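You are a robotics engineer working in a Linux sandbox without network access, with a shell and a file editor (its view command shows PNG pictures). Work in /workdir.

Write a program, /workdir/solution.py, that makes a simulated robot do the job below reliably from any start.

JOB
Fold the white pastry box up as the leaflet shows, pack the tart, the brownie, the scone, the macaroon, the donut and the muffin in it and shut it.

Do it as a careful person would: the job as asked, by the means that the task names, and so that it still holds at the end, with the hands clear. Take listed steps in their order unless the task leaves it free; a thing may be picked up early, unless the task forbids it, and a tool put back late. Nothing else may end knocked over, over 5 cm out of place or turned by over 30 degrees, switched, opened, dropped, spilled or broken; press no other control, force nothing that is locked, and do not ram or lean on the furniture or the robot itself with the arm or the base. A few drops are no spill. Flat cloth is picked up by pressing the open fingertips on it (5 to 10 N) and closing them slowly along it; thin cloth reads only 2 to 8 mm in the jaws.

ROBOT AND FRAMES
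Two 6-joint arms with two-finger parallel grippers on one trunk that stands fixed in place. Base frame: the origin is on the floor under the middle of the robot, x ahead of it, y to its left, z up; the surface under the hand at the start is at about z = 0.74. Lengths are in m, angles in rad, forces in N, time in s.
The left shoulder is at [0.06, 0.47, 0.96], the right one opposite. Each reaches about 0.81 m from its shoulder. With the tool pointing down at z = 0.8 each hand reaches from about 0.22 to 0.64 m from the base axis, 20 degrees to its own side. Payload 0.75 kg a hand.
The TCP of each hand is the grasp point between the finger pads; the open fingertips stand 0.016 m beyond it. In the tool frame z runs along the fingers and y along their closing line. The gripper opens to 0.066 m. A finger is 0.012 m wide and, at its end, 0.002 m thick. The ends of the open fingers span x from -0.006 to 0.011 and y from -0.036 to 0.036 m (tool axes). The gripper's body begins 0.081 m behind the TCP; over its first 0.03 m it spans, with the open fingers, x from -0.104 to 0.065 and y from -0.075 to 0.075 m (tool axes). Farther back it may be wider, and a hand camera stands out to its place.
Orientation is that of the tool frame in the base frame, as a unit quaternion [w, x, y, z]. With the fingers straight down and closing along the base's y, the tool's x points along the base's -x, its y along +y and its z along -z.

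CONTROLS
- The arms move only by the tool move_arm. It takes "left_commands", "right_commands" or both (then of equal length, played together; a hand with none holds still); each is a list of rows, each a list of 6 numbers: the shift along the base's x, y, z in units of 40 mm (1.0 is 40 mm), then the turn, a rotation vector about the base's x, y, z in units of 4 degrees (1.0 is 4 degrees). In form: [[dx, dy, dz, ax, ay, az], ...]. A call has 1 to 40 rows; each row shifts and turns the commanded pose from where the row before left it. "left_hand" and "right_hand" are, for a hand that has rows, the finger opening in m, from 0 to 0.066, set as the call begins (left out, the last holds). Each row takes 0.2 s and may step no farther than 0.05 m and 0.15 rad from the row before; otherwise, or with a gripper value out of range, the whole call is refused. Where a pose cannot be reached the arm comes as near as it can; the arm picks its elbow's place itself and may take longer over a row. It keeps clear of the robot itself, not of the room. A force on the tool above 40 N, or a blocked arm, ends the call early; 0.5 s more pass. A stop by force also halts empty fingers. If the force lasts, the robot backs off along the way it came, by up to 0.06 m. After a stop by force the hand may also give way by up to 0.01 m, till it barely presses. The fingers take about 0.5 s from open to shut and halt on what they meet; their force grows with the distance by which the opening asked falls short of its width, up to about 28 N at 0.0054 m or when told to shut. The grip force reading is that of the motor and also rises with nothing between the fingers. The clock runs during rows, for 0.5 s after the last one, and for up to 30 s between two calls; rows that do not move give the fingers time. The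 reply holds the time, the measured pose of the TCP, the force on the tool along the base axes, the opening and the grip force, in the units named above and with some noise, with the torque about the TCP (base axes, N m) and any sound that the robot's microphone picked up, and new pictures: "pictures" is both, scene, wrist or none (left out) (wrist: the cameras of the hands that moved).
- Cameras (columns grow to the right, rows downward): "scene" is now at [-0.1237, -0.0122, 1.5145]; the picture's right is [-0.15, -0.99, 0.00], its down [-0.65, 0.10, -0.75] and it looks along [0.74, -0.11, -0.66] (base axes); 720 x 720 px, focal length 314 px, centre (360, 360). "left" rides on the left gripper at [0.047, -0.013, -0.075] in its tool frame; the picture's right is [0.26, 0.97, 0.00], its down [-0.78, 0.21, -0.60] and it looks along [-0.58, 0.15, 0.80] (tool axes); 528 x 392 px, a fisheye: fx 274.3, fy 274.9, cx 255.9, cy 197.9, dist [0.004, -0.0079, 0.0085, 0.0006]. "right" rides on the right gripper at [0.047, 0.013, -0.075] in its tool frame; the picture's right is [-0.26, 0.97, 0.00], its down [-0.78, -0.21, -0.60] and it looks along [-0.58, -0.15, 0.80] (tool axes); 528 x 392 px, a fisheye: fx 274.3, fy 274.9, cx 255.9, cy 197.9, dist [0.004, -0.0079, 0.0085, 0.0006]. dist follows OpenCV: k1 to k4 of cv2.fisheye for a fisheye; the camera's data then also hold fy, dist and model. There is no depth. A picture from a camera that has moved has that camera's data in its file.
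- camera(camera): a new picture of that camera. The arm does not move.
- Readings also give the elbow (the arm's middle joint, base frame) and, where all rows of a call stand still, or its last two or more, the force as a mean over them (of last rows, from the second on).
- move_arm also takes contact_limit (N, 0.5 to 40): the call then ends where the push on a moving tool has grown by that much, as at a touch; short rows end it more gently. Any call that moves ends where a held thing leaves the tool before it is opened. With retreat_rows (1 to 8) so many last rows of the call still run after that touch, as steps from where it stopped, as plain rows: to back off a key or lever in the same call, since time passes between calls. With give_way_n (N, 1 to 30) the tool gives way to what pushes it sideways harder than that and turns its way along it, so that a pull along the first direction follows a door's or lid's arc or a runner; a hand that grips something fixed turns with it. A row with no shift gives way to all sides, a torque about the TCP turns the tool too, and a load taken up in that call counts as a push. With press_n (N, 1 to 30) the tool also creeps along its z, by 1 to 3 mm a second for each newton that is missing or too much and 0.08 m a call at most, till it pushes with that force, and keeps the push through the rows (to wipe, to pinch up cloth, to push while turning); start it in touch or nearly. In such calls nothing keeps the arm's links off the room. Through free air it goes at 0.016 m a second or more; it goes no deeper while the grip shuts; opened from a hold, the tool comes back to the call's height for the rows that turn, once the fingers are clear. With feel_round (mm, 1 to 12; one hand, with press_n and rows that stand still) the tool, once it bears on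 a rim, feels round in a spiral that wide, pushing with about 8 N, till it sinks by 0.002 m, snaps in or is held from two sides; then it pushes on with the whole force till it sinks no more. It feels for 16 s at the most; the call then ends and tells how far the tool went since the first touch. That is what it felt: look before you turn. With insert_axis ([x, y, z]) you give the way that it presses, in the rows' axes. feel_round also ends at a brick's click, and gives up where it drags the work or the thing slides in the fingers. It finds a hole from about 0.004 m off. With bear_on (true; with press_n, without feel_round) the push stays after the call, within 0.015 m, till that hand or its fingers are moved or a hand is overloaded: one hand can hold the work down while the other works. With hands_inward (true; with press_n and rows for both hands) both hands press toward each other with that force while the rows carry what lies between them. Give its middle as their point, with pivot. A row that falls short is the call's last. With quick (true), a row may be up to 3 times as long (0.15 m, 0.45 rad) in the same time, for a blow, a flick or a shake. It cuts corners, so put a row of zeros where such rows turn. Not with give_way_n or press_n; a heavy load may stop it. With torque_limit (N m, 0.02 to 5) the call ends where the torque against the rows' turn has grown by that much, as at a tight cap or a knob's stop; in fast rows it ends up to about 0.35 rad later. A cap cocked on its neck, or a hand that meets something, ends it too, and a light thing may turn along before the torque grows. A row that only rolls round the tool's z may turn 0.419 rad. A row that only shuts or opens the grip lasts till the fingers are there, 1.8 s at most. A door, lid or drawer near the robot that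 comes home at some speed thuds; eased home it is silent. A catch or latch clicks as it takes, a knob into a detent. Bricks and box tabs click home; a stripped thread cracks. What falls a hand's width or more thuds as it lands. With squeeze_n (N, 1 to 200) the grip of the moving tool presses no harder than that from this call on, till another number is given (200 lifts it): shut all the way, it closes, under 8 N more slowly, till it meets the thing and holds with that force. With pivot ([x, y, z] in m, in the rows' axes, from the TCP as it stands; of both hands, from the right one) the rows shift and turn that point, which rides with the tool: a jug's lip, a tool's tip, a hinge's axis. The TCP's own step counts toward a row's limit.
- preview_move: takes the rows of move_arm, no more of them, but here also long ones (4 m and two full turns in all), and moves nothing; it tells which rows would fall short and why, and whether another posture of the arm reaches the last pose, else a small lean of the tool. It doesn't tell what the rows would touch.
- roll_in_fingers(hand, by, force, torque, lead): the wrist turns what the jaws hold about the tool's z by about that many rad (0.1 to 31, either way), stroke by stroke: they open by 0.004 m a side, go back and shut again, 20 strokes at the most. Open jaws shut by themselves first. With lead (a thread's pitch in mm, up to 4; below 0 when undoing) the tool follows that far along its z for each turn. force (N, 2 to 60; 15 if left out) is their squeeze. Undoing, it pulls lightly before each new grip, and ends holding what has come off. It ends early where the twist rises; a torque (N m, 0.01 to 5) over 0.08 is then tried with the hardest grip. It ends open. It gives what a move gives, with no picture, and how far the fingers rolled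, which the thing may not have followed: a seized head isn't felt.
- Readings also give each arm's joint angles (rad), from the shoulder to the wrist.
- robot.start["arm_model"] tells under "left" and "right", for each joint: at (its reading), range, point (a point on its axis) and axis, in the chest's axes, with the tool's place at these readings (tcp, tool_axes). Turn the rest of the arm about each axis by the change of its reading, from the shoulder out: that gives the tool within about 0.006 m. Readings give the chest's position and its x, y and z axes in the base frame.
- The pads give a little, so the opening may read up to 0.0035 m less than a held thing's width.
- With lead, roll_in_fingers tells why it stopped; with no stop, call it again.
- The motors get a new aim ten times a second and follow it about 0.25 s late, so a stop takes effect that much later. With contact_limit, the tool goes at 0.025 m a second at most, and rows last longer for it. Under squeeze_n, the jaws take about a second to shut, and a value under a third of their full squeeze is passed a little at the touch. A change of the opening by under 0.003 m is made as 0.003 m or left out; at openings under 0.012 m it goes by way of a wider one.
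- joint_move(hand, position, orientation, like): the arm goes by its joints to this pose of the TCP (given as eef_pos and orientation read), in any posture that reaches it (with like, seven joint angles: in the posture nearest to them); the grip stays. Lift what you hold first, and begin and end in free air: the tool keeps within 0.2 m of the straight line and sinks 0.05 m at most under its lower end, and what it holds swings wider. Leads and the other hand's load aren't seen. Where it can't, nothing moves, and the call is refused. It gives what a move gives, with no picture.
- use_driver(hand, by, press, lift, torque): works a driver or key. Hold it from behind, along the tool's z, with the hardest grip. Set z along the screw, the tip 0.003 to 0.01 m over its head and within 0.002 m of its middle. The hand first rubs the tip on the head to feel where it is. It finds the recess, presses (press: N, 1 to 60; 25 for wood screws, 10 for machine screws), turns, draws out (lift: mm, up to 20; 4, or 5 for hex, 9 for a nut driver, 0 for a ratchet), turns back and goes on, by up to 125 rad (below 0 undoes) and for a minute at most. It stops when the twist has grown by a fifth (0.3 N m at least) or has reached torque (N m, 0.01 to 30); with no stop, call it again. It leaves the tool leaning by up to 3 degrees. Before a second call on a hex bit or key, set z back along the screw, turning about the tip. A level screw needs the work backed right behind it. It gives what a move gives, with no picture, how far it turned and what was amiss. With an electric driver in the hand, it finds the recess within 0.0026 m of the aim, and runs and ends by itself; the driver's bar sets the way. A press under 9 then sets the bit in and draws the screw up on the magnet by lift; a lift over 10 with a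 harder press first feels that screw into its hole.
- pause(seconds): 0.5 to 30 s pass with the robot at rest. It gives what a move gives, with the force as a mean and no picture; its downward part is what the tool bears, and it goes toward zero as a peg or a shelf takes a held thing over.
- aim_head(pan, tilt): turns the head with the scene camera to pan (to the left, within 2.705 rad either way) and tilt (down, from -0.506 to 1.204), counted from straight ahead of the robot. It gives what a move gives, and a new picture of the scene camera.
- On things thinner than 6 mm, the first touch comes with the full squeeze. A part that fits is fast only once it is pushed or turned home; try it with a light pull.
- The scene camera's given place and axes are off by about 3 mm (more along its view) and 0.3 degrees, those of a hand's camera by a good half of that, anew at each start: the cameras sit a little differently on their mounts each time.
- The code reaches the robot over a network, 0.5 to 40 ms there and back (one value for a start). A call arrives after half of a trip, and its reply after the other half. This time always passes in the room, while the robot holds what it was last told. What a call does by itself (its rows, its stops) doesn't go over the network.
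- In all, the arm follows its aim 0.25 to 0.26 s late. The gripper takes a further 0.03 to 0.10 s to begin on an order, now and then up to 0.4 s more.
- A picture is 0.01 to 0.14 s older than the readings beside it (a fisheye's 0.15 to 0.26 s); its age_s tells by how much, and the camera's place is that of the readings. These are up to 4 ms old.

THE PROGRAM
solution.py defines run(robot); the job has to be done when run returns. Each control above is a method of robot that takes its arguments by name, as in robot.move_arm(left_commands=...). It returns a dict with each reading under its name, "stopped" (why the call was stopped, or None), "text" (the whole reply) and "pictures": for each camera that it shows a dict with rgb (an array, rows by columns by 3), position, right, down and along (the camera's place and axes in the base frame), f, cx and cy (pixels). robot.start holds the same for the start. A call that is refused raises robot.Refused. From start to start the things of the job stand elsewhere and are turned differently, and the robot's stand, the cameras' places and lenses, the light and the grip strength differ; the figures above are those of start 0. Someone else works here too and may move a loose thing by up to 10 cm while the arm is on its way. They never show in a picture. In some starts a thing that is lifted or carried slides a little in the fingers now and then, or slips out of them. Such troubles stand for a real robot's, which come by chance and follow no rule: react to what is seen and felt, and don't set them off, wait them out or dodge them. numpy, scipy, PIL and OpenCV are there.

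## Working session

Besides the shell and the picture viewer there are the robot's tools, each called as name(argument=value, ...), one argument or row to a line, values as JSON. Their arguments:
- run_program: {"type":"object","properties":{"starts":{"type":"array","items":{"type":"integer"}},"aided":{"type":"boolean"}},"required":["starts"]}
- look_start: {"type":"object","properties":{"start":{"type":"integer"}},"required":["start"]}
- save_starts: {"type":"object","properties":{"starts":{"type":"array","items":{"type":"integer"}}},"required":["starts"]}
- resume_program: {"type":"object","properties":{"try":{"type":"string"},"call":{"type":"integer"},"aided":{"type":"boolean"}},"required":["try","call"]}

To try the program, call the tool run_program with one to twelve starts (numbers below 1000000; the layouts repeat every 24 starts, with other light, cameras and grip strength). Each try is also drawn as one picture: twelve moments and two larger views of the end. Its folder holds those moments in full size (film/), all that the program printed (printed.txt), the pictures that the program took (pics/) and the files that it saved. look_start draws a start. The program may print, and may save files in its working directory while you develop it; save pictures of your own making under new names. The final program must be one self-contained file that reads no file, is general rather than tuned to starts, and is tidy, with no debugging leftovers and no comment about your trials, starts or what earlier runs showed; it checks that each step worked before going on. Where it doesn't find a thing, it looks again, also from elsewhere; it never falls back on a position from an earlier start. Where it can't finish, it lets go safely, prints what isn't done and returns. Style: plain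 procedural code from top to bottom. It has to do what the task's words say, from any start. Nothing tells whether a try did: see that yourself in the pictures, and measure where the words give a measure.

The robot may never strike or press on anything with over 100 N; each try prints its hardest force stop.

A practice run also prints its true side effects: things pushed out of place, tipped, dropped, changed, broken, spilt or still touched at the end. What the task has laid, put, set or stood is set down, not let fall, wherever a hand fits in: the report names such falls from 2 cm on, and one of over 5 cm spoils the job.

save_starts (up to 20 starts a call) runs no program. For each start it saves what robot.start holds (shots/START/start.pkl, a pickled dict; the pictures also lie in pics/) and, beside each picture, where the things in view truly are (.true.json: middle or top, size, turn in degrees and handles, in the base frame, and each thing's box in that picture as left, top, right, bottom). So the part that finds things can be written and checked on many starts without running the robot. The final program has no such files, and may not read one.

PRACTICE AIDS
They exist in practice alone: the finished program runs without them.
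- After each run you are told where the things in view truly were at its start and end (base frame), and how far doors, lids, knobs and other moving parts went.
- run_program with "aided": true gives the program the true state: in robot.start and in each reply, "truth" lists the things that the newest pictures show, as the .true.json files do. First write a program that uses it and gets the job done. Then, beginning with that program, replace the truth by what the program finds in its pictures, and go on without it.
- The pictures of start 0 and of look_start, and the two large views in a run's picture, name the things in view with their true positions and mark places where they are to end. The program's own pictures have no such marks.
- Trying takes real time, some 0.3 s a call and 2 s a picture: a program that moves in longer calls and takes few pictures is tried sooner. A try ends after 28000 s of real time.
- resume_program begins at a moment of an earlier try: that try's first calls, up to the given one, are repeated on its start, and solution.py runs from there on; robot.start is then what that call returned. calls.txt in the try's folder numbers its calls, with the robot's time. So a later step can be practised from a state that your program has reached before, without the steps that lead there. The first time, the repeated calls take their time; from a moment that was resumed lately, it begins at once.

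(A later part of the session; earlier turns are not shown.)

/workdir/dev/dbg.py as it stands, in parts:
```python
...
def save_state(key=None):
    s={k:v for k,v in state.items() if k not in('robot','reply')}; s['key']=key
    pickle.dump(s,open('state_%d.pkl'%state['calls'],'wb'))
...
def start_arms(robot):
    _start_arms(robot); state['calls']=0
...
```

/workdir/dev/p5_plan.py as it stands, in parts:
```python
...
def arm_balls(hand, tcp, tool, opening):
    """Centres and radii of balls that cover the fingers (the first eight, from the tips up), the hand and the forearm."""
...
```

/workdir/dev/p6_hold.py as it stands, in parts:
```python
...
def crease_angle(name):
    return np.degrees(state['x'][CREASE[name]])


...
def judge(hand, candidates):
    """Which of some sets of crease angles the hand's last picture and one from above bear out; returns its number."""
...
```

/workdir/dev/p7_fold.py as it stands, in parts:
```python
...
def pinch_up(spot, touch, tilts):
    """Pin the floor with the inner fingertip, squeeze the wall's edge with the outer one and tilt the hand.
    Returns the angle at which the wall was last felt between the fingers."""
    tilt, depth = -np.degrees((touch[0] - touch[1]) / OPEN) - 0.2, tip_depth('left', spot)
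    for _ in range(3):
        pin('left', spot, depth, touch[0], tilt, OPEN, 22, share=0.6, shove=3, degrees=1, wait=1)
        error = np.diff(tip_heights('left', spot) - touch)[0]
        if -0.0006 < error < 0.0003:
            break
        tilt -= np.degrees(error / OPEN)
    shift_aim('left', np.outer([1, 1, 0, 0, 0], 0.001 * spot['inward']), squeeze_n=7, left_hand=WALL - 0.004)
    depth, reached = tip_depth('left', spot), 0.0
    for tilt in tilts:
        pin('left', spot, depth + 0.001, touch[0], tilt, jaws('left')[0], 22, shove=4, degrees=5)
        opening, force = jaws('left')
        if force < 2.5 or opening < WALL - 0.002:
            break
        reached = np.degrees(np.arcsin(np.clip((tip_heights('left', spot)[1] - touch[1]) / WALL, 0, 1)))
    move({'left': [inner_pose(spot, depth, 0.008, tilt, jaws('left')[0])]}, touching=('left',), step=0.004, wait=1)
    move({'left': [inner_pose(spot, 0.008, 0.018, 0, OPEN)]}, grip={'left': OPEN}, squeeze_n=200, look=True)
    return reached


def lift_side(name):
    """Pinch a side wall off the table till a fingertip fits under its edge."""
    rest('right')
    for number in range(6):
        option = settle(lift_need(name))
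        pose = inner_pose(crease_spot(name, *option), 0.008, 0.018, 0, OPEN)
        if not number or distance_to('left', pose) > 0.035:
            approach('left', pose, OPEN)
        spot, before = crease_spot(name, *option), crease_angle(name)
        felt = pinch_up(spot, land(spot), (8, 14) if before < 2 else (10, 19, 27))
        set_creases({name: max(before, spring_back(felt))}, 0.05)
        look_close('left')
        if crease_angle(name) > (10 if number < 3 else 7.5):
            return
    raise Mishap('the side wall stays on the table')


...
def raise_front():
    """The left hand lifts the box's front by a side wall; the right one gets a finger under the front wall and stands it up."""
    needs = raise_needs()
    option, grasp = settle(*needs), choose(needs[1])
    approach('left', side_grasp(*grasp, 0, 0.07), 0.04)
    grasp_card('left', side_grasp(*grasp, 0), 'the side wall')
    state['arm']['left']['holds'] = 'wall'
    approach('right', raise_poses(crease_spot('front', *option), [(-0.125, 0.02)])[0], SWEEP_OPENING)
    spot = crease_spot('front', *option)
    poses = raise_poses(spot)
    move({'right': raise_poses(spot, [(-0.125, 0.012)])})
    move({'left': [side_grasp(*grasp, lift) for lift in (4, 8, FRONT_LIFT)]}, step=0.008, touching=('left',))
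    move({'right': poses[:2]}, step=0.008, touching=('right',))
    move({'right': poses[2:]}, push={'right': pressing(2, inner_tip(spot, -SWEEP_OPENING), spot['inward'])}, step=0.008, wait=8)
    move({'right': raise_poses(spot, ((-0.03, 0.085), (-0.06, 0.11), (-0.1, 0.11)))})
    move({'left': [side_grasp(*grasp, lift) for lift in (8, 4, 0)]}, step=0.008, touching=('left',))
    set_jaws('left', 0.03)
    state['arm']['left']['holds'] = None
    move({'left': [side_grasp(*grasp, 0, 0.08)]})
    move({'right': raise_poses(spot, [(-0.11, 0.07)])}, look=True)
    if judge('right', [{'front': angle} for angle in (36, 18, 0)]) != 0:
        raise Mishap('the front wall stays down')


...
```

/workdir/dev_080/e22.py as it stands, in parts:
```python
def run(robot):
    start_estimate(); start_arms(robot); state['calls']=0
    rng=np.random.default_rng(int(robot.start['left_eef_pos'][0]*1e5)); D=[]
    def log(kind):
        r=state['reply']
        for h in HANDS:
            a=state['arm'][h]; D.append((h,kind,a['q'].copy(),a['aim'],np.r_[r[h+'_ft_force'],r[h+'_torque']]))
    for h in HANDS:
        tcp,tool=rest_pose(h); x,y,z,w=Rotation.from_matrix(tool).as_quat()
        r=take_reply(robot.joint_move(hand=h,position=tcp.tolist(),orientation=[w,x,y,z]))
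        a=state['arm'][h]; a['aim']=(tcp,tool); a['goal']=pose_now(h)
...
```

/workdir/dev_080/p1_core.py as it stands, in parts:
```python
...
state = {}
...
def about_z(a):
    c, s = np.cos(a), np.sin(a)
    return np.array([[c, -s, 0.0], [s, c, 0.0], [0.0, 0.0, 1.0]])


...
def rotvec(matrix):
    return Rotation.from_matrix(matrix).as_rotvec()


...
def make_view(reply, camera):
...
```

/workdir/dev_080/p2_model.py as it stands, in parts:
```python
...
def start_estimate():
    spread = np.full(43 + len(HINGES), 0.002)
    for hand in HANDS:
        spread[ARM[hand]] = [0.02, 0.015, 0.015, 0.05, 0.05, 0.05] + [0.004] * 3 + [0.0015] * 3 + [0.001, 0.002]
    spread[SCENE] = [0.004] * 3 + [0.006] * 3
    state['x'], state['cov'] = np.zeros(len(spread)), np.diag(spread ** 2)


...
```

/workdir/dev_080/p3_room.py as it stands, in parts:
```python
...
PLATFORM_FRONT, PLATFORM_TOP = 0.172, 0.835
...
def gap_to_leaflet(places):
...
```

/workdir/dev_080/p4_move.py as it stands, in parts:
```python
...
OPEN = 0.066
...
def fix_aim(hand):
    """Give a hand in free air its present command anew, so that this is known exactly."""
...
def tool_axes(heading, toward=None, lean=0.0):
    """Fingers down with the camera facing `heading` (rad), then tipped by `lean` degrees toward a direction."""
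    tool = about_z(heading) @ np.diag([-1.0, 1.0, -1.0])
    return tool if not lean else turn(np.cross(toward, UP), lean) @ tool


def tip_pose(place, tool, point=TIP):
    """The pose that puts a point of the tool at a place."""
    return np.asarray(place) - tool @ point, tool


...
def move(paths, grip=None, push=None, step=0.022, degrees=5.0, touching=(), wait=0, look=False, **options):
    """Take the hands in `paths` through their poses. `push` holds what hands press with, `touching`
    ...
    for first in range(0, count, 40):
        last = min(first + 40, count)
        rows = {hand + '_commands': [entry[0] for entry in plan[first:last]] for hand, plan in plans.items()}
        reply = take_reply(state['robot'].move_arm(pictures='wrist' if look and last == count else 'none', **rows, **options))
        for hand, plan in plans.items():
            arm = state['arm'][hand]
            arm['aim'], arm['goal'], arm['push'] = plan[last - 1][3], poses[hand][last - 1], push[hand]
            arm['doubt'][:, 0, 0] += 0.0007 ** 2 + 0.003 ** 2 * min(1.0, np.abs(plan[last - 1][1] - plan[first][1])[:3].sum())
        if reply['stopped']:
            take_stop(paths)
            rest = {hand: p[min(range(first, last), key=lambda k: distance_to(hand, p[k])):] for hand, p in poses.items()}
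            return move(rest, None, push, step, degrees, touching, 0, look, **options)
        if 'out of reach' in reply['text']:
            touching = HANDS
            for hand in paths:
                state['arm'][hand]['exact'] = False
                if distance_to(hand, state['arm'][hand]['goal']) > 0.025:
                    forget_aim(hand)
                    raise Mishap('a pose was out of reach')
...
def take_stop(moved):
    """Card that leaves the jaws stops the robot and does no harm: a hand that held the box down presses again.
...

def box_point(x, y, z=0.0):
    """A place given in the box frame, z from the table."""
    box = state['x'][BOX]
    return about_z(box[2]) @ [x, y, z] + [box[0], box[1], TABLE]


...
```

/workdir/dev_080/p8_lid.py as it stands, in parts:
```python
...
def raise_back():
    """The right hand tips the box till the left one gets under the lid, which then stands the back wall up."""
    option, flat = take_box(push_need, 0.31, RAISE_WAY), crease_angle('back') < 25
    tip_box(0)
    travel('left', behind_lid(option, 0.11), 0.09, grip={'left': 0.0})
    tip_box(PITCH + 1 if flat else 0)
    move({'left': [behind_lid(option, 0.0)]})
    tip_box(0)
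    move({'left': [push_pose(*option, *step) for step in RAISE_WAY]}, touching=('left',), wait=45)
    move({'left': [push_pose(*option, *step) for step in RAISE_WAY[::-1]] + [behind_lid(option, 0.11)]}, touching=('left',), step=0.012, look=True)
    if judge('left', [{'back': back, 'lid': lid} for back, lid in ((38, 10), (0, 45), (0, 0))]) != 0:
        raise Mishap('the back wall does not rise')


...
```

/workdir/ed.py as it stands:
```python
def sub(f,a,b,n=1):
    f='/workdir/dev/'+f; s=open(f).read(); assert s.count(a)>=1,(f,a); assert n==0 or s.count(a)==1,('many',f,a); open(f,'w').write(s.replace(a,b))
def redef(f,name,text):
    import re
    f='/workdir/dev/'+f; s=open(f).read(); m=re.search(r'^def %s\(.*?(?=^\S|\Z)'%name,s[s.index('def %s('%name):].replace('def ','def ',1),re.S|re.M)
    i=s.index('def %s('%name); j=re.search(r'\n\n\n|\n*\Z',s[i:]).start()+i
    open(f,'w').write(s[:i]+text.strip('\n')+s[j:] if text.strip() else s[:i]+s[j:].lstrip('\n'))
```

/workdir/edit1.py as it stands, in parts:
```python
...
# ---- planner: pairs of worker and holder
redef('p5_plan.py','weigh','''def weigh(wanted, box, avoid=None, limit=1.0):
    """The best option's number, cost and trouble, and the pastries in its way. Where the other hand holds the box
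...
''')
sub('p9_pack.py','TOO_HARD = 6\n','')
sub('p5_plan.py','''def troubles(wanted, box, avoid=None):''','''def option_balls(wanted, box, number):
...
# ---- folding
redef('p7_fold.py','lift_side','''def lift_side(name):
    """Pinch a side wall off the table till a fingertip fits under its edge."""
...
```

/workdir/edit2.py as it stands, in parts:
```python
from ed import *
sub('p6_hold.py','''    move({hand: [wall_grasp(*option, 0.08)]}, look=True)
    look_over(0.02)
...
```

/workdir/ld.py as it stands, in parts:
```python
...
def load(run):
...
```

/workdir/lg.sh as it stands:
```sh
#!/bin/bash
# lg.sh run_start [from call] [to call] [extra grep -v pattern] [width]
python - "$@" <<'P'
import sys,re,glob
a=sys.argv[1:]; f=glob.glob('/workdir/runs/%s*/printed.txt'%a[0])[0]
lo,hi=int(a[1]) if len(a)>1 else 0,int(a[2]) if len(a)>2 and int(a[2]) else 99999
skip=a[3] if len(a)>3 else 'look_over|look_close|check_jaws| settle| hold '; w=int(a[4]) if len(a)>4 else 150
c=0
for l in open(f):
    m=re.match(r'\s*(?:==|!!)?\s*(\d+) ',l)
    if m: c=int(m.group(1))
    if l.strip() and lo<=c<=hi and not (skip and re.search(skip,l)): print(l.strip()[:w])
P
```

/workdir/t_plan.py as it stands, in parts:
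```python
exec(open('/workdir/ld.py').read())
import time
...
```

View /workdir/runs/082_start5/film.png

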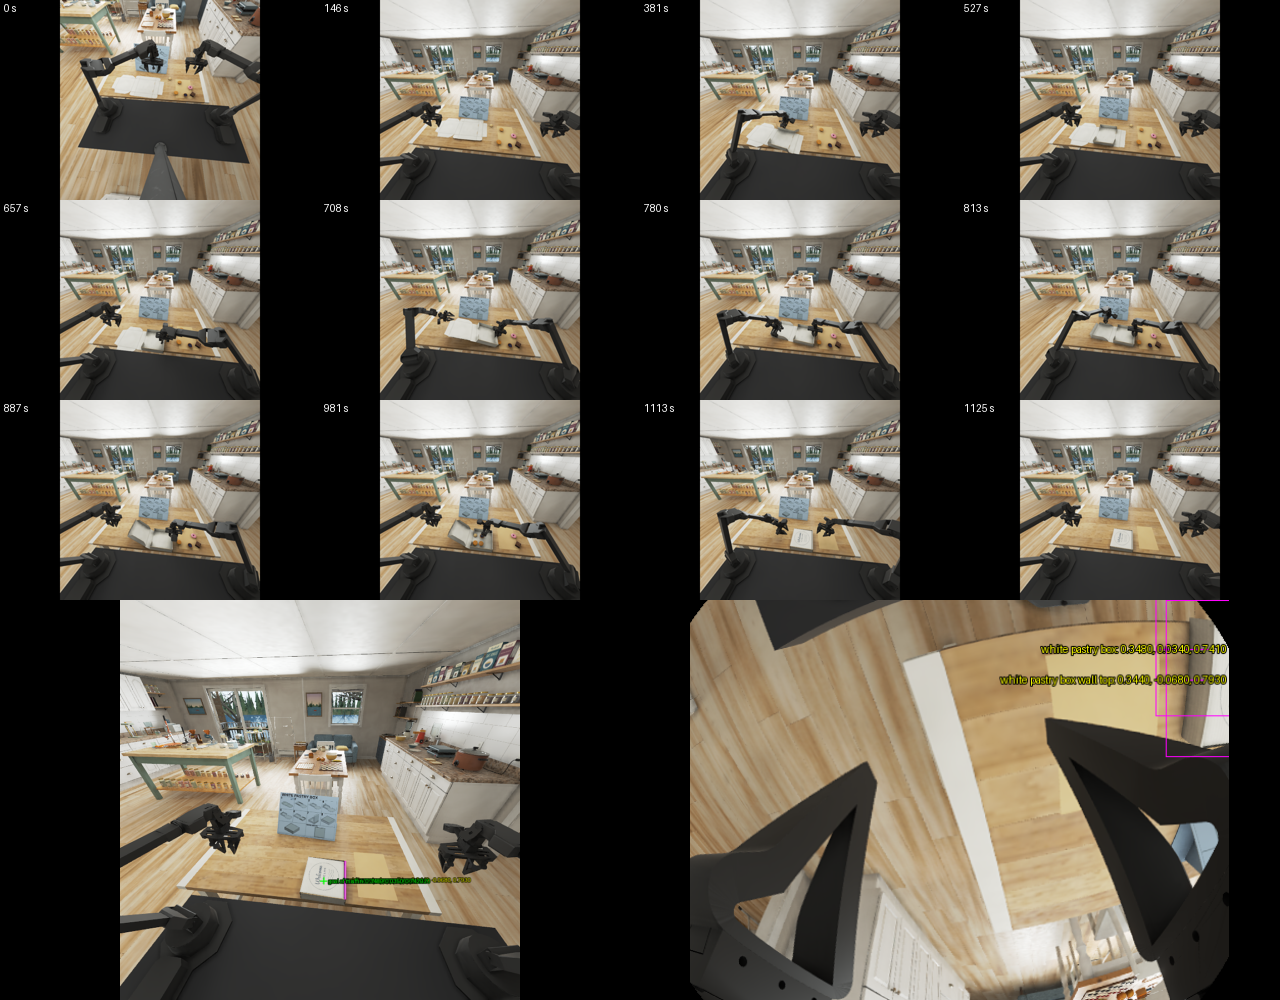

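```bash
cd /workdir; ./lg.sh 082_start1 168 0 'look_over' 260; echo; ./lg.sh 082_start3 155 170 'look_over' 260;  ./lg.sh 082_start3 262 312 'look_over|find_pas' 200; echo; ./lg.sh 082_start0 100 190 'look_over| settle' 130
```

```text
170 peek cpu 1 be-=82 s-=92 fe-=-47 box(360,246,-5.6) err(-0.0,-4.3,0.2)
== 170 t=318 folding in the ears ('front ear-',)
170 settle [ 0. 15.]
177 hold right [2.7 0.8]
179 look_close left box(357,247,-5.9) err(-2.4,-3.3,-0.0) s104.6/95.6
!! 180 ["left hand out of reach, approached as far as the arm can: row 2 (row 2: the arm would meet the robot's body; short by 0.008 m and "]
191 look_close left box(356,246,-6.6) err(-4.0,-5.0,-0.8) s104.8/95.8
CRASH r=f(*a,**k); text=show(r,*a,**k) | File "solution.py", line 1263, in judge | close, above = make_view(state['reply'], hand), snapshot('scene') | File "solution.py", line 133, in make_view | picture = reply['pictures'][camera] | KeyError: 'left'
END 191 352.3

158 judge 0 [481, 201, 173, 176] box(340,246,-7.6) err(1.0,-4.3,-0.4) s+=99 fe+=-44 fe-=-40 be+=-45 s-=90
159 peek cpu 4 s+=99 fe+=-44 fe-=-40 be+=-45 s-=90 box(340,246,-7.6) err(1.0,-4.3,-0.4)
== 159 t=270 folding in the ears ('back ear-',)
159 settle [0. 5.]
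161 look_close left box(340,248,-6.9) err(0.7,-3.1,0.5) s103.8/90.1
!! 162 ["left hand out of reach, approached as far as the arm can: row 4 (row 4: the arm would meet the robot's body; short by 0.006 m and "]
163 check_jaws left 0.9/33
164 check_jaws left 0.9/33
168 peek cpu 1 be-=82 fe-=-40 s-=92 fe+=-44 box(340,248,-6.9) err(-0.1,-3.0,0.7)
== 168 t=289 folding in the ears ('front ear-',)
263 check_jaws left 0.9/33
267 carry_box left ('side-', 0.0, -1, 0) [ -3.3 -71.    1.1] box(377,142,-1.4) err(-0.6,-2.3,0.1)
267 move_box [380. 140.  -2.]
268 peek cpu 5 s-=90 fe-=78 be-=98 fe+=78 s+=89 box(377,142,-1.4) err(-0.6,-2.3,0.1)
== 268 t=474 raising the front wall ()
268 settle [-0. -1.  0.]
270 look_close left box(374,142,-2.9) err(-3.5,-2.8,-1.4) s92.2/86.2
272 check_jaws left 0.9/33
274 look_close right box(372,143,-2.7) err(-2.2,-2.9,-0.2) s93.4/86.2
284 judge 1 [469, 477, 240] box(374,149,-2.6) err(-0.9,-0.8,0.1) s+=90 be+=98 fe+=86 F=32 fe-=78
raising the front wall: the front wall stays down
285 settle [-0. -1.  0.]
287 look_close left box(376,146,-3.0) err(0.5,-3.5,-0.3) s93.4/86.2
289 check_jaws left 0.9/34
291 look_close right box(374,145,-2.8) err(-3.0,-3.9,0.1) s93.7/86.2
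301 judge 0 [462, 194, 188] box(372,148,-2.9) err(-0.9,-1.4,0.1) OFF fe+:81/88 s+=90 be+=98 fe+=88 F=45 fe-=81
302 peek cpu 4 s+=90 be+=98 fe+=88 F=45 fe-=81 box(372,148,-2.9) err(-0.9,-1.4,0.1) OFF fe+:81/88
== 302 t=530 rolling the front wall ()
302 settle [  0.   1. -40.]
308 hold left [0.7 0.8]
311 look_close right box(373,145,-2.6) err(-0.1,-3.2,0.4) OFF fe+:81/88 s94.4/85.9

100 pinch_up felt 0 true s-=90
101 look_close left box(370,261,-8.1) err(-1.5,-0.5,-0.2) s-0.2/93.7
111 pinch_up felt 0 true s-=90 fe-=-41
112 look_close left box(364,262,-8.4) err(-1.3,-0.7,-0.3) s-0.0/94.0
123 pinch_up felt 12 true s-=90 fe-=-41
124 look_close left box(357,264,-8.6) err(-1.1,-0.4,-0.3) s0.3/94.0
135 pinch_up felt 11 true s-=90
136 look_close left box(346,266,-8.8) err(-1.7,-0.7,-0.2) s0.6/94.0
147 pinch_up felt 11 true s+=2 s-=90
148 look_close left box(334,271,-9.3) err(-2.0,-0.3,-0.2) s1.2/94.0
159 pinch_up felt 19 true s+=4 s-=90
160 look_close left box(325,275,-10.2) err(-1.4,-0.5,-0.2) s3.6/94.0
folding up the other side wall: the side wall stays on the table
164 find_pastries tar(451,-341)e(3,4)0.91 sco(364,-131)e(-6,5)0.85 muf(484,-80)e(-2,2)0.85 bro(322,-314)e(-8,3)0.83 don(511,-221)e
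166 look_close left box(332,276,-9.6) err(5.3,0.6,0.4) OFF fe-:-45/-26 s-0.4/93.9
168 check_jaws left 0.9/28
172 carry_box left ('side-', -0.06, -1, -10) [ 30.6 -35.4  28. ] box(366,239,17.8) err(-0.2,0.4,0.2) OFF fe-:-44/-32
174 look_close left box(370,239,17.6) err(4.6,0.9,0.0) OFF fe-:-43/-32 s1.0/94.2
176 check_jaws left 0.9/28
180 carry_box left ('side-', 0.0, -1, 0) [-10.6   1.    0.2] box(361,240,17.1) err(-0.3,0.6,0.1) OFF fe-:-43/-32
180 move_box [355. 240.  18.]
182 look_close left box(360,240,17.0) err(-1.7,0.9,0.1) s2.0/94.3
```

```bash
cd /workdir; grep -h -A0 "meet the robot" runs/082_start{1,3}/calls.txt | head; sed -n '180,192p' runs/082_start1/calls.txt | cut -c1-200; python - <<'E'
exec(open('/workdir/ld.py').read())
L=load('082_start1')
for e in L:
    if 178<=e['call']<=191: print(e['call'],e['camera'],e['reply']['text'][-300:].replace('\n',' / ') if e['call']==179 and e['camera']=='left' else '', np.round(e['reply']['left_eef_pos'],3), np.round(e['reply']['left_joint angles'],2))
E
./lg.sh 082_start0 505 560 'look_over' 170
```

```text
180 333.4 s move_arm
181 335.0 s move_arm
182 336.3 s move_arm
183 337.8 s move_arm
184 338.8 s move_arm
185 339.7 s move_arm
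186 340.6 s move_arm
187 346.9 s move_arm
188 347.6 s move_arm
189 348.4 s joint_move
190 352.3 s move_arm
191 352.4 s camera
178 left  [0.2 0.1 0.8] [ 1.1  0.3  0.   2.1  0.2  0.7 -1.4]
179 scene  [0.2 0.1 0.8] [ 1.1  0.3  0.   2.1  0.2  0.7 -1.4]
190 left  [0.3 0.1 0.9] [ 1.1  0.2  0.   2.1 -0.1  0.6 -0. ]
191 scene  [0.3 0.1 0.9] [ 1.1  0.2  0.   2.1 -0.1  0.6 -0. ]
518 judge 0 [249, 50] box(356,16,-11.5) err(-1.6,0.8,-0.1) I=93 F=90 T=88 w+=100 fe+=90 s-=90 s+=90
519 peek cpu 1 I=93 F=90 T=88 w+=100 fe+=90 s-=90 s+=90 box(356,16,-11.5) err(-1.7,0.8,-0.1)
== 519 t=918 raising the back wall ()
519 check_jaws right 5.3/28
528 judge 1 [219, 265, -289] box(366,16,-12.1) err(8.2,0.5,-1.4) OFF L:38/11 I=93 F=90 T=87 s-=90 s+=90 fl=68 L=11 be-=98
raising the back wall: the back wall does not rise
533 settle [ -0.   1. -20.]
536 look_close right box(367,15,-11.3) err(7.9,-1.2,0.1) s90.0/90.0
538 check_jaws right 5.3/28
538 check_jaws right 5.3/28
547 judge 0 [261, 248, -235] box(356,14,-11.6) err(-4.7,-1.9,0.2) I=93 F=90 T=87 s-=90 fl=68 s+=90 L=11 be-=98
548 peek cpu 5 I=93 F=90 T=87 s-=90 fl=68 s+=90 L=11 be-=98 box(356,14,-11.6) err(-4.7,-1.9,0.2)
== 548 t=1014 making room for packing ()
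554 find_pastries tar(451,-341)e(3,4)0.91 bro(322,-314)e(-8,3)0.81 sco(373,-137)e(3,-1)0.80 don(511,-221)e(0,4)0.72 mac(559,-74)e(-12,6)0.64 muf(490,-80)e(4,2)0.60
556 look_close right box(362,15,-11.7) err(1.4,-0.7,0.1) s90.0/90.0
558 check_jaws right 5.5/28
```

```bash
cd /workdir; cat > edit3.py <<'E'
from ed import *
sub('p4_move.py','''        if reply['stopped']:
            take_stop(paths)
''','''        state['moved'] = reply
        if reply['stopped']:
            take_stop(paths)
''')
sub('p4_move.py','''def box_point(x, y, z=0.0):''','''def hand_view(hand):
    """The picture that came with the last move."""
    return make_view(state['moved'], hand)


def box_point(x, y, z=0.0):''')
for f in ('p6_hold.py','p9_pack.py'): sub(f,"make_view(state['reply'], hand)","hand_view(hand)",0)
sub('p7_fold.py','''    if judge('right', [{'front': angle} for angle in (36, 18, 0)]) != 0:
''','''    judge('right', [{'front': angle} for angle in (36, 18, 0)])
    if crease_angle('front') < 25:
''')
sub('p8_lid.py',"((38, 10), (0, 45), (0, 0))","((32, 10), (0, 0))")
sub('dbg.py',"if k not in('robot','reply')","if k not in('robot','reply','moved')")
E
python edit3.py; ls runs/082_start0/state_*.pkl | sed 's/.*_//;s/.pkl//' | sort -n | tr '\n' ' '; cat dev/e30.py; cat > dev/e31.py <<'E'
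def probe(robot):
    start_estimate(); start_arms(robot); state.update({'leaflet':None,'edges':[]})
    for hand,y in (('left',0.14),('right',-0.1)):
      fix_aim(hand)
      for heading,lean,x in [(-90,0,0.2),(-90,0,0.23),(-60,0,0.21),(-130,0,0.21),(0,0,0.2),(0,0,0.23),(0,0,0.26),(-30,0,0.24),(0,20,0.24),(0,20,0.28),(0,40,0.3),(-45,30,0.26),(-90,40,0.22),(-170,0,0.21)]:
        if hand=='right':
            if lean<20: continue
            heading=-heading
        tool=tool_axes(np.radians(heading),about_z(np.radians(heading))[:,0],lean)
        poses=[tip_pose([x,y,0.90-0.004*k],tool) for k in range(40)]
        a=state['arm'][hand]['aim']
        rows=[np.r_[(poses[0][0]-a[0])/0.04,np.degrees(rotvec(tool@a[1].T))/4].tolist()]+[[0,0,-0.1,0,0,0]]*39
        t=robot.preview_move(**{hand+'_commands':rows})['text']
        import re
        m=re.search(r'row (\d+): the arm would meet',t)
        if m:
            k=int(m.group(1))-1; c,r=arm_balls(hand,*poses[k],OPEN)
            g=np.linalg.norm(np.maximum(c[:,[0,2]]-[PLATFORM_FRONT,PLATFORM_TOP],0),axis=-1)-r
            print(hand,heading,lean,x,'k',k,'gap %.0f ball %d'%(g.min()*1000,g.argmin()))
        else: print(hand,heading,lean,x,t[:150].replace('\n','/'))
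def run(robot): guarded2(robot)
def guarded2(robot):
    probe(robot); print(' '*3500)
E
./mke.sh e31.py
```

```text
0 20 23 25 73 88 247 276 292 321 330 344 358 373 390 424 443 458 471 482 501 519 548 563 574 585 596 607 619 630 def rep(hand,spot):
    h=tip_heights(hand,spot)*1000; w,f=jaws(hand); R=pose_now(hand)[1]
    return 'D%.1f z%.1f/%.1f w%.1f f%.0f Fz%.0f Fi%.0f'%(tip_depth(hand,spot)*1000,h[0],h[1],w*1000,f,state['reply'][hand+'_ft_force'][2],np.dot(state['reply'][hand+'_ft_force'],spot['inward']))
traced('pin',lambda r,hand,spot,depth,height,tilt,*a,**k:(state.__setitem__('spot',spot),'d%.1f t%.1f -> '%(depth*1000,tilt)+rep(hand,spot))[1])
traced('shift_aim',lambda r,hand,*a,**k:rep(hand,state['spot']) if 'spot' in state else '')
traced('pinch_up',lambda r,*a:'%.0f %s'%(r,parts(state['reply'])))
def run(robot):
    def go():
        load_state(robot)
        try: lift_side('side-')
        except Mishap as m: print(m)
    guarded(go)
```

run_program(
  starts=[1],
  aided=true,
)

```text
start 1: the program ran to its end; ended at 2 s after 21 calls; force stops 0; side effects: none; picture: runs/083_start1/film.png
truly, at the start (base frame, m): white pastry box middle [0.389, 0.153, 0.741], turned -1.0 degrees; tart middle [0.364, -0.335, 0.751], turned 4.0 degrees; white pastry box inside top [0.389, 0.155, 0.742], turned -1.0 degrees; brownie middle [0.437, -0.236, 0.751], turned -175.0 degrees; scone middle [0.372, -0.115, 0.753], turned 76.0 degrees; macaroon middle [0.519, -0.281, 0.754], turned -94.0 degrees; donut middle [0.53, -0.145, 0.75], turned 88.0 degrees; muffin middle [0.644, -0.179, 0.755], turned -60.0 degrees; white pastry box front wall middle [0.386, 0.023, 0.741], turned to -0.0 degrees (shut 90.0, open 0.0); white pastry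 box wall top middle [0.386, -0.006, 0.741], turned to -0.0 degrees (shut 90.0, open 0.0); white pastry box inner wall middle [0.385, -0.034, 0.741], turned to -0.0 degrees (shut 90.0, open 0.0); white pastry box left front ear middle [0.26, 0.024, 0.741], turned to -0.0 degrees (shut 90.0, open 0.0); white pastry box left side middle [0.262, 0.156, 0.741], turned to 0.0 degrees (shut 90.0, open 0.0); white pastry box right front ear middle [0.513, 0.02, 0.741], turned to -0.0 degrees (shut 90.0, open 0.0); white pastry box right side middle [0.516, 0.151, 0.741], turned to 0.0 degrees (shut 90.0, open 0.0); white pastry box back wall middle [0.391, 0.284, 0.741], turned to -0.0 degrees (shut 90.0, open 0.0)
truly, at the end (base frame, m): white pastry box middle [0.389, 0.153, 0.741], turned -1.0 degrees; tart middle [0.364, -0.335, 0.751], turned 4.0 degrees; white pastry box inside top [0.389, 0.155, 0.742], turned -1.0 degrees; brownie middle [0.437, -0.236, 0.751], turned -175.0 degrees; scone middle [0.372, -0.115, 0.753], turned 76.0 degrees; macaroon middle [0.519, -0.281, 0.754], turned -94.0 degrees; donut middle [0.53, -0.145, 0.75], turned 88.0 degrees; muffin middle [0.644, -0.179, 0.755], turned -60.0 degrees; white pastry box front wall middle [0.386, 0.023, 0.741], turned to -0.0 degrees (shut 90.0, open 0.0); white pastry box wall top middle [0.386, -0.006, 0.741], turned to -0.0 degrees (shut 90.0, open 0.0); white pastry box inner wall middle [0.385, -0.034, 0.741], turned to -0.0 degrees (shut 90.0, open 0.0); white pastry box left front ear middle [0.26, 0.024, 0.741], turned to -0.0 degrees (shut 90.0, open 0.0); white pastry box left side middle [0.262, 0.156, 0.741], turned to 0.0 degrees (shut 90.0, open 0.0); white pastry box right front ear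 middle [0.513, 0.02, 0.741], turned to -0.0 degrees (shut 90.0, open 0.0); white pastry box right side middle [0.516, 0.151, 0.741], turned to 0.0 degrees (shut 90.0, open 0.0); white pastry box back wall middle [0.391, 0.284, 0.741], turned to -0.0 degrees (shut 90.0, open 0.0)
truly, parts that move: white pastry box front wall turns from 90 (shut) to 0 (open) degrees: -0 at the start, -0 to -0 on the way, -0 at the end; white pastry box wall top turns from 90 (shut) to 0 (open) degrees: -0 at the start, -0 to -0 on the way, -0 at the end; white pastry box inner wall turns from 90 (shut) to 0 (open) degrees: -0 at the start, -0 to -0 on the way, -0 at the end; white pastry box left front ear turns from 90 (shut) to 0 (open) degrees: -0 at the start, -0 to -0 on the way, -0 at the end; white pastry box left side turns from 90 (shut) to 0 (open) degrees: 0 at the start, 0 to 0 on the way, 0 at the end; white pastry box right front ear turns from 90 (shut) to 0 (open) degrees: -0 at the start, -0 to -0 on the way, -0 at the end; white pastry box right side turns from 90 (shut) to 0 (open) degrees: 0 at the start, 0 to 0 on the way, 0 at the end; white pastry box back wall turns from 90 (shut) to 0 (open) degrees: -0 at the start, -0 to -0 on the way, -0 at the end
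```

```bash
cd /workdir; grep -v '^ *$' runs/083*/printed.txt | cut -c1-200
```

```text
left -90 0 0.2 k 17 gap 0 ball 1
left -90 0 0.23 k 27 gap -3 ball 5
left -60 0 0.21 k 17 gap 3 ball 1
left -130 0 0.21 k 19 gap 3 ball 1
left 0 0 0.2 k 33 gap 9 ball 6
left 0 0 0.23 k 39 gap 5 ball 15
left 0 0 0.26 every row is in reach
left -30 0 0.24 every row is in reach
left 0 20 0.24 k 33 gap 1 ball 15
left 0 20 0.28 every row is in reach
left 0 40 0.3 every row is in reach
left -45 30 0.26 k 32 gap 5 ball 7
left -90 40 0.22 k 20 gap -2 ball 3
left -170 0 0.21 k 29 gap 5 ball 7
right 0 20 0.24 k 33 gap 1 ball 15
right 0 20 0.28 every row is in reach
right 0 40 0.3 every row is in reach
right 45 30 0.26 k 32 gap 5 ball 6
right 90 40 0.22 k 20 gap -2 ball 2
```

```bash
cd /workdir; cat > edit4.py <<'E'
from ed import *
sub('p5_plan.py',"axis=-1)\n    return np.minimum(table, (np.minimum(platform, gap_to_leaflet(centres) - 0.006) - radii).min(-1))","axis=-1)\n    return np.minimum(table, (np.minimum(platform - 0.012, gap_to_leaflet(centres) - 0.006) - radii).min(-1))")
sub('e30.py',"lift_side('side-')","lift_side('side+')")
E
python edit4.py; ./st.sh 082_start0 88; ./mke.sh e30.py
```

```text
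/workdir/runs/082_start0/state_88.pkl
```

resume_program(
  try="082_start0",
  call=88,
  aided=true,
)

```text
start 0: the program ran to its end; ended at 247 s after 63 calls; force stops 0; side effects: none; picture: runs/084_start0/film.png
truly, at the start (base frame, m): white pastry box middle [0.47, 0.203, 0.741], turned 12.0 degrees; tart middle [0.448, -0.345, 0.751], turned -91.0 degrees; white pastry box inside top [0.47, 0.204, 0.742], turned 12.0 degrees; brownie middle [0.33, -0.317, 0.751], turned 6.0 degrees; scone middle [0.37, -0.136, 0.753], turned -136.0 degrees; macaroon middle [0.571, -0.08, 0.754], turned 81.0 degrees; donut middle [0.511, -0.225, 0.75], turned -161.0 degrees; muffin middle [0.486, -0.082, 0.755], turned -104.0 degrees; white pastry box left front ear middle [0.374, 0.048, 0.741], turned to -0.0 degrees (shut 90.0, open 0.0); white pastry box left side middle [0.346, 0.176, 0.741], turned to 0.0 degrees (shut 90.0, open 0.0); white pastry box front wall middle [0.498, 0.076, 0.741], turned to -0.0 degrees (shut 90.0, open 0.0); white pastry box wall top middle [0.504, 0.048, 0.741], turned to -0.0 degrees (shut 90.0, open 0.0); white pastry box inner wall middle [0.51, 0.021, 0.741], turned to -0.0 degrees (shut 90.0, open 0.0); white pastry box left back ear middle [0.318, 0.303, 0.741], turned to 0.0 degrees (shut 90.0, open 0.0)
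truly, at the end (base frame, m): white pastry box middle [0.333, 0.271, 0.741], turned -9.0 degrees; tart middle [0.448, -0.345, 0.751], turned -91.0 degrees; white pastry box inside top [0.333, 0.272, 0.742], turned -9.0 degrees; brownie middle [0.33, -0.317, 0.751], turned 6.0 degrees; scone middle [0.37, -0.136, 0.753], turned -136.0 degrees; macaroon middle [0.571, -0.08, 0.754], turned 81.0 degrees; donut middle [0.511, -0.225, 0.75], turned -161.0 degrees; muffin middle [0.486, -0.082, 0.755], turned -104.0 degrees; white pastry box right side middle [0.458, 0.252, 0.747], turned to 13.9 degrees (shut 90.0, open 0.0); white pastry box right front ear middle [0.438, 0.122, 0.747], turned to 0.1 degrees (shut 90.0, open 0.0); white pastry box front wall middle [0.313, 0.142, 0.741], turned to 0.0 degrees (shut 90.0, open 0.0); white pastry box wall top middle [0.309, 0.114, 0.741], turned to -0.4 degrees (shut 90.0, open 0.0); white pastry box inner wall middle [0.305, 0.086, 0.741], turned to 0.4 degrees (shut 90.0, open 0.0); white pastry box right back ear middle [0.477, 0.381, 0.747], turned to 0.1 degrees (shut 90.0, open 0.0); white pastry box back wall middle [0.352, 0.4, 0.741], turned to -0.0 degrees (shut 90.0, open 0.0); white pastry box left side middle [0.233, 0.286, 0.767], turned to 90.3 degrees (shut 90.0, open 0.0)
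truly, parts that move: white pastry box left front ear turns from 90 (shut) to 0 (open) degrees: -0 at the start, -81.3 to -0 on the way, -41.2 at the end; white pastry box left side turns from 90 (shut) to 0 (open) degrees: 0 at the start, 0 to 167.5 on the way, 90.3 at the end; white pastry box front wall turns from 90 (shut) to 0 (open) degrees: -0 at the start, -2.4 to -0 on the way, 0 at the end; white pastry box wall top turns from 90 (shut) to 0 (open) degrees: -0 at the start, -0.5 to 1.4 on the way, -0.4 at the end; white pastry box inner wall turns from 90 (shut) to 0 (open) degrees: -0 at the start, -0 to 1.8 on the way, 0.4 at the end; white pastry box left back ear turns from 90 (shut) to 0 (open) degrees: 0 at the start, -81.9 to 0 on the way, -41.9 at the end; white pastry box left lid wing turns from 90 (shut) to 0 (open) degrees: 0 at the start, 0 to 0 on the way, 0 at the end; white pastry box lid turns from 90 (shut) to 0 (open) degrees: 0 at the start, 0 to 0 on the way, 0 at the end
```

```bash
cd /workdir; ./lg.sh 084 0 150 'look_over|settle| pinch_up felt' 100
```

```text
90 look_close left box(381,259,-7.3) err(-1.8,0.7,0.0) s0.0/93.7
92 pin d8.0 t2.0 -> D9.7 z1.5/3.9 w65.9 f0 Fz18 Fi-1
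94 pin d8.0 t-4.5 -> D7.1 z4.7/-0.3 w65.5 f0 Fz10 Fi3
95 pin d16.0 t-4.5 -> D16.6 z4.9/-0.3 w65.9 f0 Fz4 Fi-14
96 pin d16.6 t-1.8 -> D17.5 z1.7/-0.1 w65.9 f0 Fz12 Fi-16
97 shift_aim D18.3 z1.7/-0.2 w63.8 f6 Fz11 Fi-16
98 pin d19.3 t8.0 -> D20.6 z1.9/10.6 w62.5 f8 Fz14 Fi-16
99 pin d19.3 t14.0 -> D20.3 z2.0/12.9 w48.5 f0 Fz18 Fi-3
101 pinch_up 12 s-=90
102 look_close left box(373,260,-7.8) err(-0.9,-0.2,-0.3) s-0.1/93.9
104 pin d8.0 t2.0 -> D10.0 z1.4/3.5 w65.9 f1 Fz20 Fi-5
106 pin d8.0 t-4.5 -> D6.7 z4.5/-0.4 w65.2 f0 Fz11 Fi-2
107 pin d16.0 t-4.5 -> D17.4 z4.9/-0.3 w65.9 f1 Fz5 Fi-13
108 pin d17.4 t-1.8 -> D18.9 z1.7/-0.1 w65.9 f1 Fz13 Fi-17
109 shift_aim D20.1 z1.6/-0.2 w65.2 f6 Fz14 Fi-16
110 pin d21.1 t8.0 -> D22.7 z1.8/10.7 w64.0 f7 Fz14 Fi-16
111 pin d21.1 t14.0 -> D22.6 z2.0/13.2 w50.0 f0 Fz18 Fi-3
113 pinch_up 12 s-=90 fe-=-41
114 look_close left box(364,262,-7.7) err(-1.4,-0.2,-0.3) s0.1/94.2
116 pin d8.0 t2.0 -> D9.9 z1.7/3.9 w65.9 f1 Fz18 Fi2
118 pin d8.0 t-4.5 -> D7.2 z4.7/-0.3 w65.0 f0 Fz14 Fi2
119 pin d16.0 t-4.5 -> D17.9 z5.1/-0.1 w65.9 f0 Fz4 Fi-14
120 pin d17.9 t-1.9 -> D19.1 z1.3/-0.6 w65.9 f1 Fz13 Fi-16
121 shift_aim D19.7 z1.5/-0.3 w64.6 f4 Fz12 Fi-17
122 pin d20.7 t8.0 -> D22.4 z1.4/10.1 w63.6 f7 Fz14 Fi-13
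123 pin d20.7 t14.0 -> D22.1 z1.9/13.2 w50.0 f0 Fz16 Fi-6
125 pinch_up 12 s+=2 s-=90
126 look_close left box(356,262,-8.1) err(-0.7,-1.3,-0.5) s0.8/94.2
128 pin d8.0 t2.0 -> D8.5 z1.5/3.9 w65.9 f0 Fz15 Fi1
130 pin d8.0 t-4.5 -> D7.2 z5.1/-0.1 w65.0 f0 Fz11 Fi10
131 pin d16.0 t-4.5 -> D16.5 z5.3/0.1 w65.9 f1 Fz3 Fi-15
132 pin d16.5 t-1.6 -> D17.1 z1.5/-0.2 w65.9 f1 Fz12 Fi-16
133 shift_aim D17.8 z1.4/-0.2 w63.5 f6 Fz13 Fi-16
134 pin d18.8 t8.0 -> D20.6 z1.7/10.0 w61.9 f6 Fz14 Fi-15
135 pin d18.8 t14.0 -> D21.4 z1.8/16.2 w61.4 f4 Fz14 Fi-14
137 pinch_up 18 s+=4 s-=90
138 look_close left box(345,266,-8.2) err(-1.7,-0.5,-0.1) s2.6/94.2
140 pin d8.0 t2.0 -> D9.8 z1.2/3.4 w65.9 f0 Fz14 Fi5
142 pin d8.0 t-4.5 -> D7.2 z5.2/0.1 w65.7 f0 Fz10 Fi5
143 pin d16.0 t-4.5 -> D15.2 z5.1/0.1 w65.9 f0 Fz3 Fi-14
144 pin d15.2 t-1.1 -> D17.7 z1.6/0.1 w65.9 f0 Fz14 Fi-15
145 shift_aim D19.0 z1.4/-0.0 w64.8 f5 Fz14 Fi-16
146 pin d20.0 t10.0 -> D22.0 z1.8/12.5 w63.5 f6 Fz13 Fi-14
147 pin d20.0 t19.0 -> D23.4 z2.0/21.5 w61.9 f6 Fz15 Fi-12
148 pin d20.0 t27.0 -> D24.3 z2.4/29.1 w60.0 f6 Fz15 Fi-11
150 pinch_up 34 s+=14 s-=90
```

```bash
cd /workdir; cat > edit5.py <<'E'
from ed import *
sub('p7_fold.py',"22, shove=4, degrees=5)","22, shove=4, degrees=7.5)")
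sub('p7_fold.py',"(8, 14) if before < 2 else (10, 19, 27))","(20, 27))")
E
python edit5.py; ./mke.sh e30.py
```

```text
(no output)
```

resume_program(
  try="082_start0",
  call=88,
  aided=true,
)

```text
start 0: the program ran to its end; ended at 254 s after 69 calls; force stops 0; side effects: tart box left front ear is still touched; picture: runs/085_start0/film.png
truly, at the start (base frame, m): white pastry box middle [0.47, 0.203, 0.741], turned 12.0 degrees; tart middle [0.448, -0.345, 0.751], turned -91.0 degrees; white pastry box inside top [0.47, 0.204, 0.742], turned 12.0 degrees; brownie middle [0.33, -0.317, 0.751], turned 6.0 degrees; scone middle [0.37, -0.136, 0.753], turned -136.0 degrees; macaroon middle [0.571, -0.08, 0.754], turned 81.0 degrees; donut middle [0.511, -0.225, 0.75], turned -161.0 degrees; muffin middle [0.486, -0.082, 0.755], turned -104.0 degrees; white pastry box left front ear middle [0.374, 0.048, 0.741], turned to -0.0 degrees (shut 90.0, open 0.0); white pastry box left side middle [0.346, 0.176, 0.741], turned to 0.0 degrees (shut 90.0, open 0.0); white pastry box front wall middle [0.498, 0.076, 0.741], turned to -0.0 degrees (shut 90.0, open 0.0); white pastry box wall top middle [0.504, 0.048, 0.741], turned to -0.0 degrees (shut 90.0, open 0.0); white pastry box inner wall middle [0.51, 0.021, 0.741], turned to -0.0 degrees (shut 90.0, open 0.0); white pastry box left back ear middle [0.318, 0.303, 0.741], turned to 0.0 degrees (shut 90.0, open 0.0)
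truly, at the end (base frame, m): white pastry box middle [0.327, 0.273, 0.741], turned -8.0 degrees; tart middle [0.448, -0.345, 0.751], turned -91.0 degrees; white pastry box inside top [0.327, 0.274, 0.742], turned -8.0 degrees; brownie middle [0.33, -0.317, 0.751], turned 6.0 degrees; scone middle [0.37, -0.136, 0.753], turned -136.0 degrees; macaroon middle [0.571, -0.08, 0.754], turned 81.0 degrees; donut middle [0.511, -0.225, 0.75], turned -161.0 degrees; muffin middle [0.486, -0.082, 0.755], turned -104.0 degrees; white pastry box right side middle [0.452, 0.255, 0.747], turned to 13.4 degrees (shut 90.0, open 0.0); white pastry box right front ear middle [0.433, 0.125, 0.747], turned to 0.1 degrees (shut 90.0, open 0.0); white pastry box front wall middle [0.308, 0.144, 0.741], turned to 0.0 degrees (shut 90.0, open 0.0); white pastry box wall top middle [0.304, 0.116, 0.741], turned to -0.4 degrees (shut 90.0, open 0.0); white pastry box inner wall middle [0.3, 0.088, 0.741], turned to 0.4 degrees (shut 90.0, open 0.0); white pastry box right back ear middle [0.47, 0.384, 0.747], turned to 0.2 degrees (shut 90.0, open 0.0); white pastry box back wall middle [0.346, 0.402, 0.741], turned to -0.0 degrees (shut 90.0, open 0.0); white pastry box left side middle [0.227, 0.287, 0.767], turned to 90.5 degrees (shut 90.0, open 0.0)
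truly, parts that move: white pastry box left front ear turns from 90 (shut) to 0 (open) degrees: -0 at the start, -41.2 to -0 on the way, -41.2 at the end; white pastry box left side turns from 90 (shut) to 0 (open) degrees: 0 at the start, 0 to 90.5 on the way, 90.5 at the end; white pastry box front wall turns from 90 (shut) to 0 (open) degrees: -0 at the start, -0 to 0.1 on the way, 0 at the end; white pastry box wall top turns from 90 (shut) to 0 (open) degrees: -0 at the start, -0.4 to -0 on the way, -0.4 at the end; white pastry box inner wall turns from 90 (shut) to 0 (open) degrees: -0 at the start, -0 to 0.4 on the way, 0.4 at the end; white pastry box left back ear turns from 90 (shut) to 0 (open) degrees: 0 at the start, -41.9 to 0 on the way, -41.9 at the end; white pastry box back wall turns from 90 (shut) to 0 (open) degrees: 0 at the start, 0 to 0 on the way, -0 at the end; white pastry box right side turns from 90 (shut) to 0 (open) degrees: 0 at the start, 0 to 36.2 on the way, 13.4 at the end
```

```bash
cd /workdir; ./lg.sh 085 0 0 'look_over|settle| pinch_up felt|d8.0' 100
```

```text
90 look_close left box(381,260,-7.4) err(-1.5,0.9,-0.1) s0.0/93.6
95 pin d16.0 t-4.5 -> D17.2 z5.1/-0.3 w65.9 f0 Fz4 Fi-16
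96 pin d17.2 t-1.8 -> D18.3 z1.7/-0.3 w65.9 f0 Fz12 Fi-17
97 shift_aim D17.7 z1.7/-0.2 w60.6 f7 Fz11 Fi-11
98 pin d18.7 t20.0 -> D20.4 z2.2/18.0 w48.6 f0 Fz16 Fi-7
100 pinch_up 0 s-=90
101 look_close left box(370,261,-7.8) err(-1.9,-0.4,-0.2) s-0.0/93.4
106 pin d16.0 t-4.5 -> D17.0 z4.7/-0.2 w65.9 f1 Fz4 Fi-16
107 pin d17.0 t-1.6 -> D18.1 z1.3/-0.5 w65.9 f0 Fz14 Fi-16
108 shift_aim D19.7 z1.7/0.3 w65.2 f7 Fz14 Fi-16
109 pin d20.7 t20.0 -> D21.9 z2.0/17.7 w48.3 f0 Fz18 Fi-6
111 pinch_up 0 s-=90
112 look_close left box(362,263,-7.9) err(-0.9,-0.6,-0.1) s0.4/93.6
117 pin d16.0 t-4.5 -> D17.1 z4.9/-0.0 w65.9 f0 Fz4 Fi-17
118 pin d17.1 t-1.7 -> D18.7 z1.3/-0.4 w65.9 f0 Fz14 Fi-15
119 shift_aim D20.2 z1.7/-0.2 w65.4 f7 Fz14 Fi-16
120 pin d21.2 t20.0 -> D23.4 z2.0/18.3 w49.6 f0 Fz17 Fi1
122 pinch_up 0 s-=90 fe-=-41
123 look_close left box(353,265,-7.8) err(-1.4,-0.1,-0.4) s0.0/93.8
128 pin d16.0 t-4.5 -> D16.2 z4.9/-0.0 w65.9 f0 Fz4 Fi-16
129 pin d16.2 t-1.5 -> D16.9 z1.4/-0.2 w65.9 f1 Fz13 Fi-17
130 shift_aim D17.5 z1.4/-0.2 w64.4 f4 Fz13 Fi-16
131 pin d18.5 t20.0 -> D20.7 z1.9/17.4 w48.3 f0 Fz18 Fi-1
133 pinch_up 0 s-=90
134 look_close left box(344,267,-7.7) err(-1.8,-0.6,-0.1) s0.1/93.8
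139 pin d16.0 t-4.5 -> D16.4 z5.1/0.1 w65.9 f0 Fz5 Fi-15
140 pin d16.4 t-1.4 -> D17.3 z1.2/-0.3 w65.9 f0 Fz14 Fi-16
141 shift_aim D19.2 z1.3/-0.1 w64.6 f5 Fz13 Fi-15
142 pin d20.2 t20.0 -> D21.9 z2.1/17.8 w48.5 f0 Fz18 Fi-2
144 pinch_up 0 s+=2 s-=90
145 look_close left box(335,269,-7.9) err(-1.8,-1.1,-0.1) s1.0/93.8
150 pin d16.0 t-4.5 -> D16.5 z4.8/-0.1 w65.9 f0 Fz4 Fi-14
151 pin d16.5 t-1.5 -> D17.0 z1.4/-0.1 w65.9 f0 Fz13 Fi-15
152 shift_aim D17.5 z1.3/-0.2 w64.6 f4 Fz12 Fi-15
153 pin d18.5 t20.0 -> D20.5 z2.1/22.9 w62.1 f6 Fz16 Fi-13
154 pin d18.5 t27.0 -> D20.8 z2.0/29.2 w60.8 f7 Fz14 Fi-13
156 pinch_up 34 s+=13 s-=90
157 look_close left box(325,272,-8.4) err(-1.8,-0.6,-0.2) s12.1/93.8
END 157 254.4
```

```bash
cd /workdir; cat > edit5.py <<'E'
from ed import *
sub('p7_fold.py',"22, shove=4, degrees=7.5)","25, shove=4, degrees=4)")
sub('p7_fold.py',"(20, 27))","(8, 13, 19, 27))")
sub('p7_fold.py',"squeeze_n=7,","squeeze_n=11,")
E
python edit5.py; ./mke.sh e30.py
```

```text
(no output)
```

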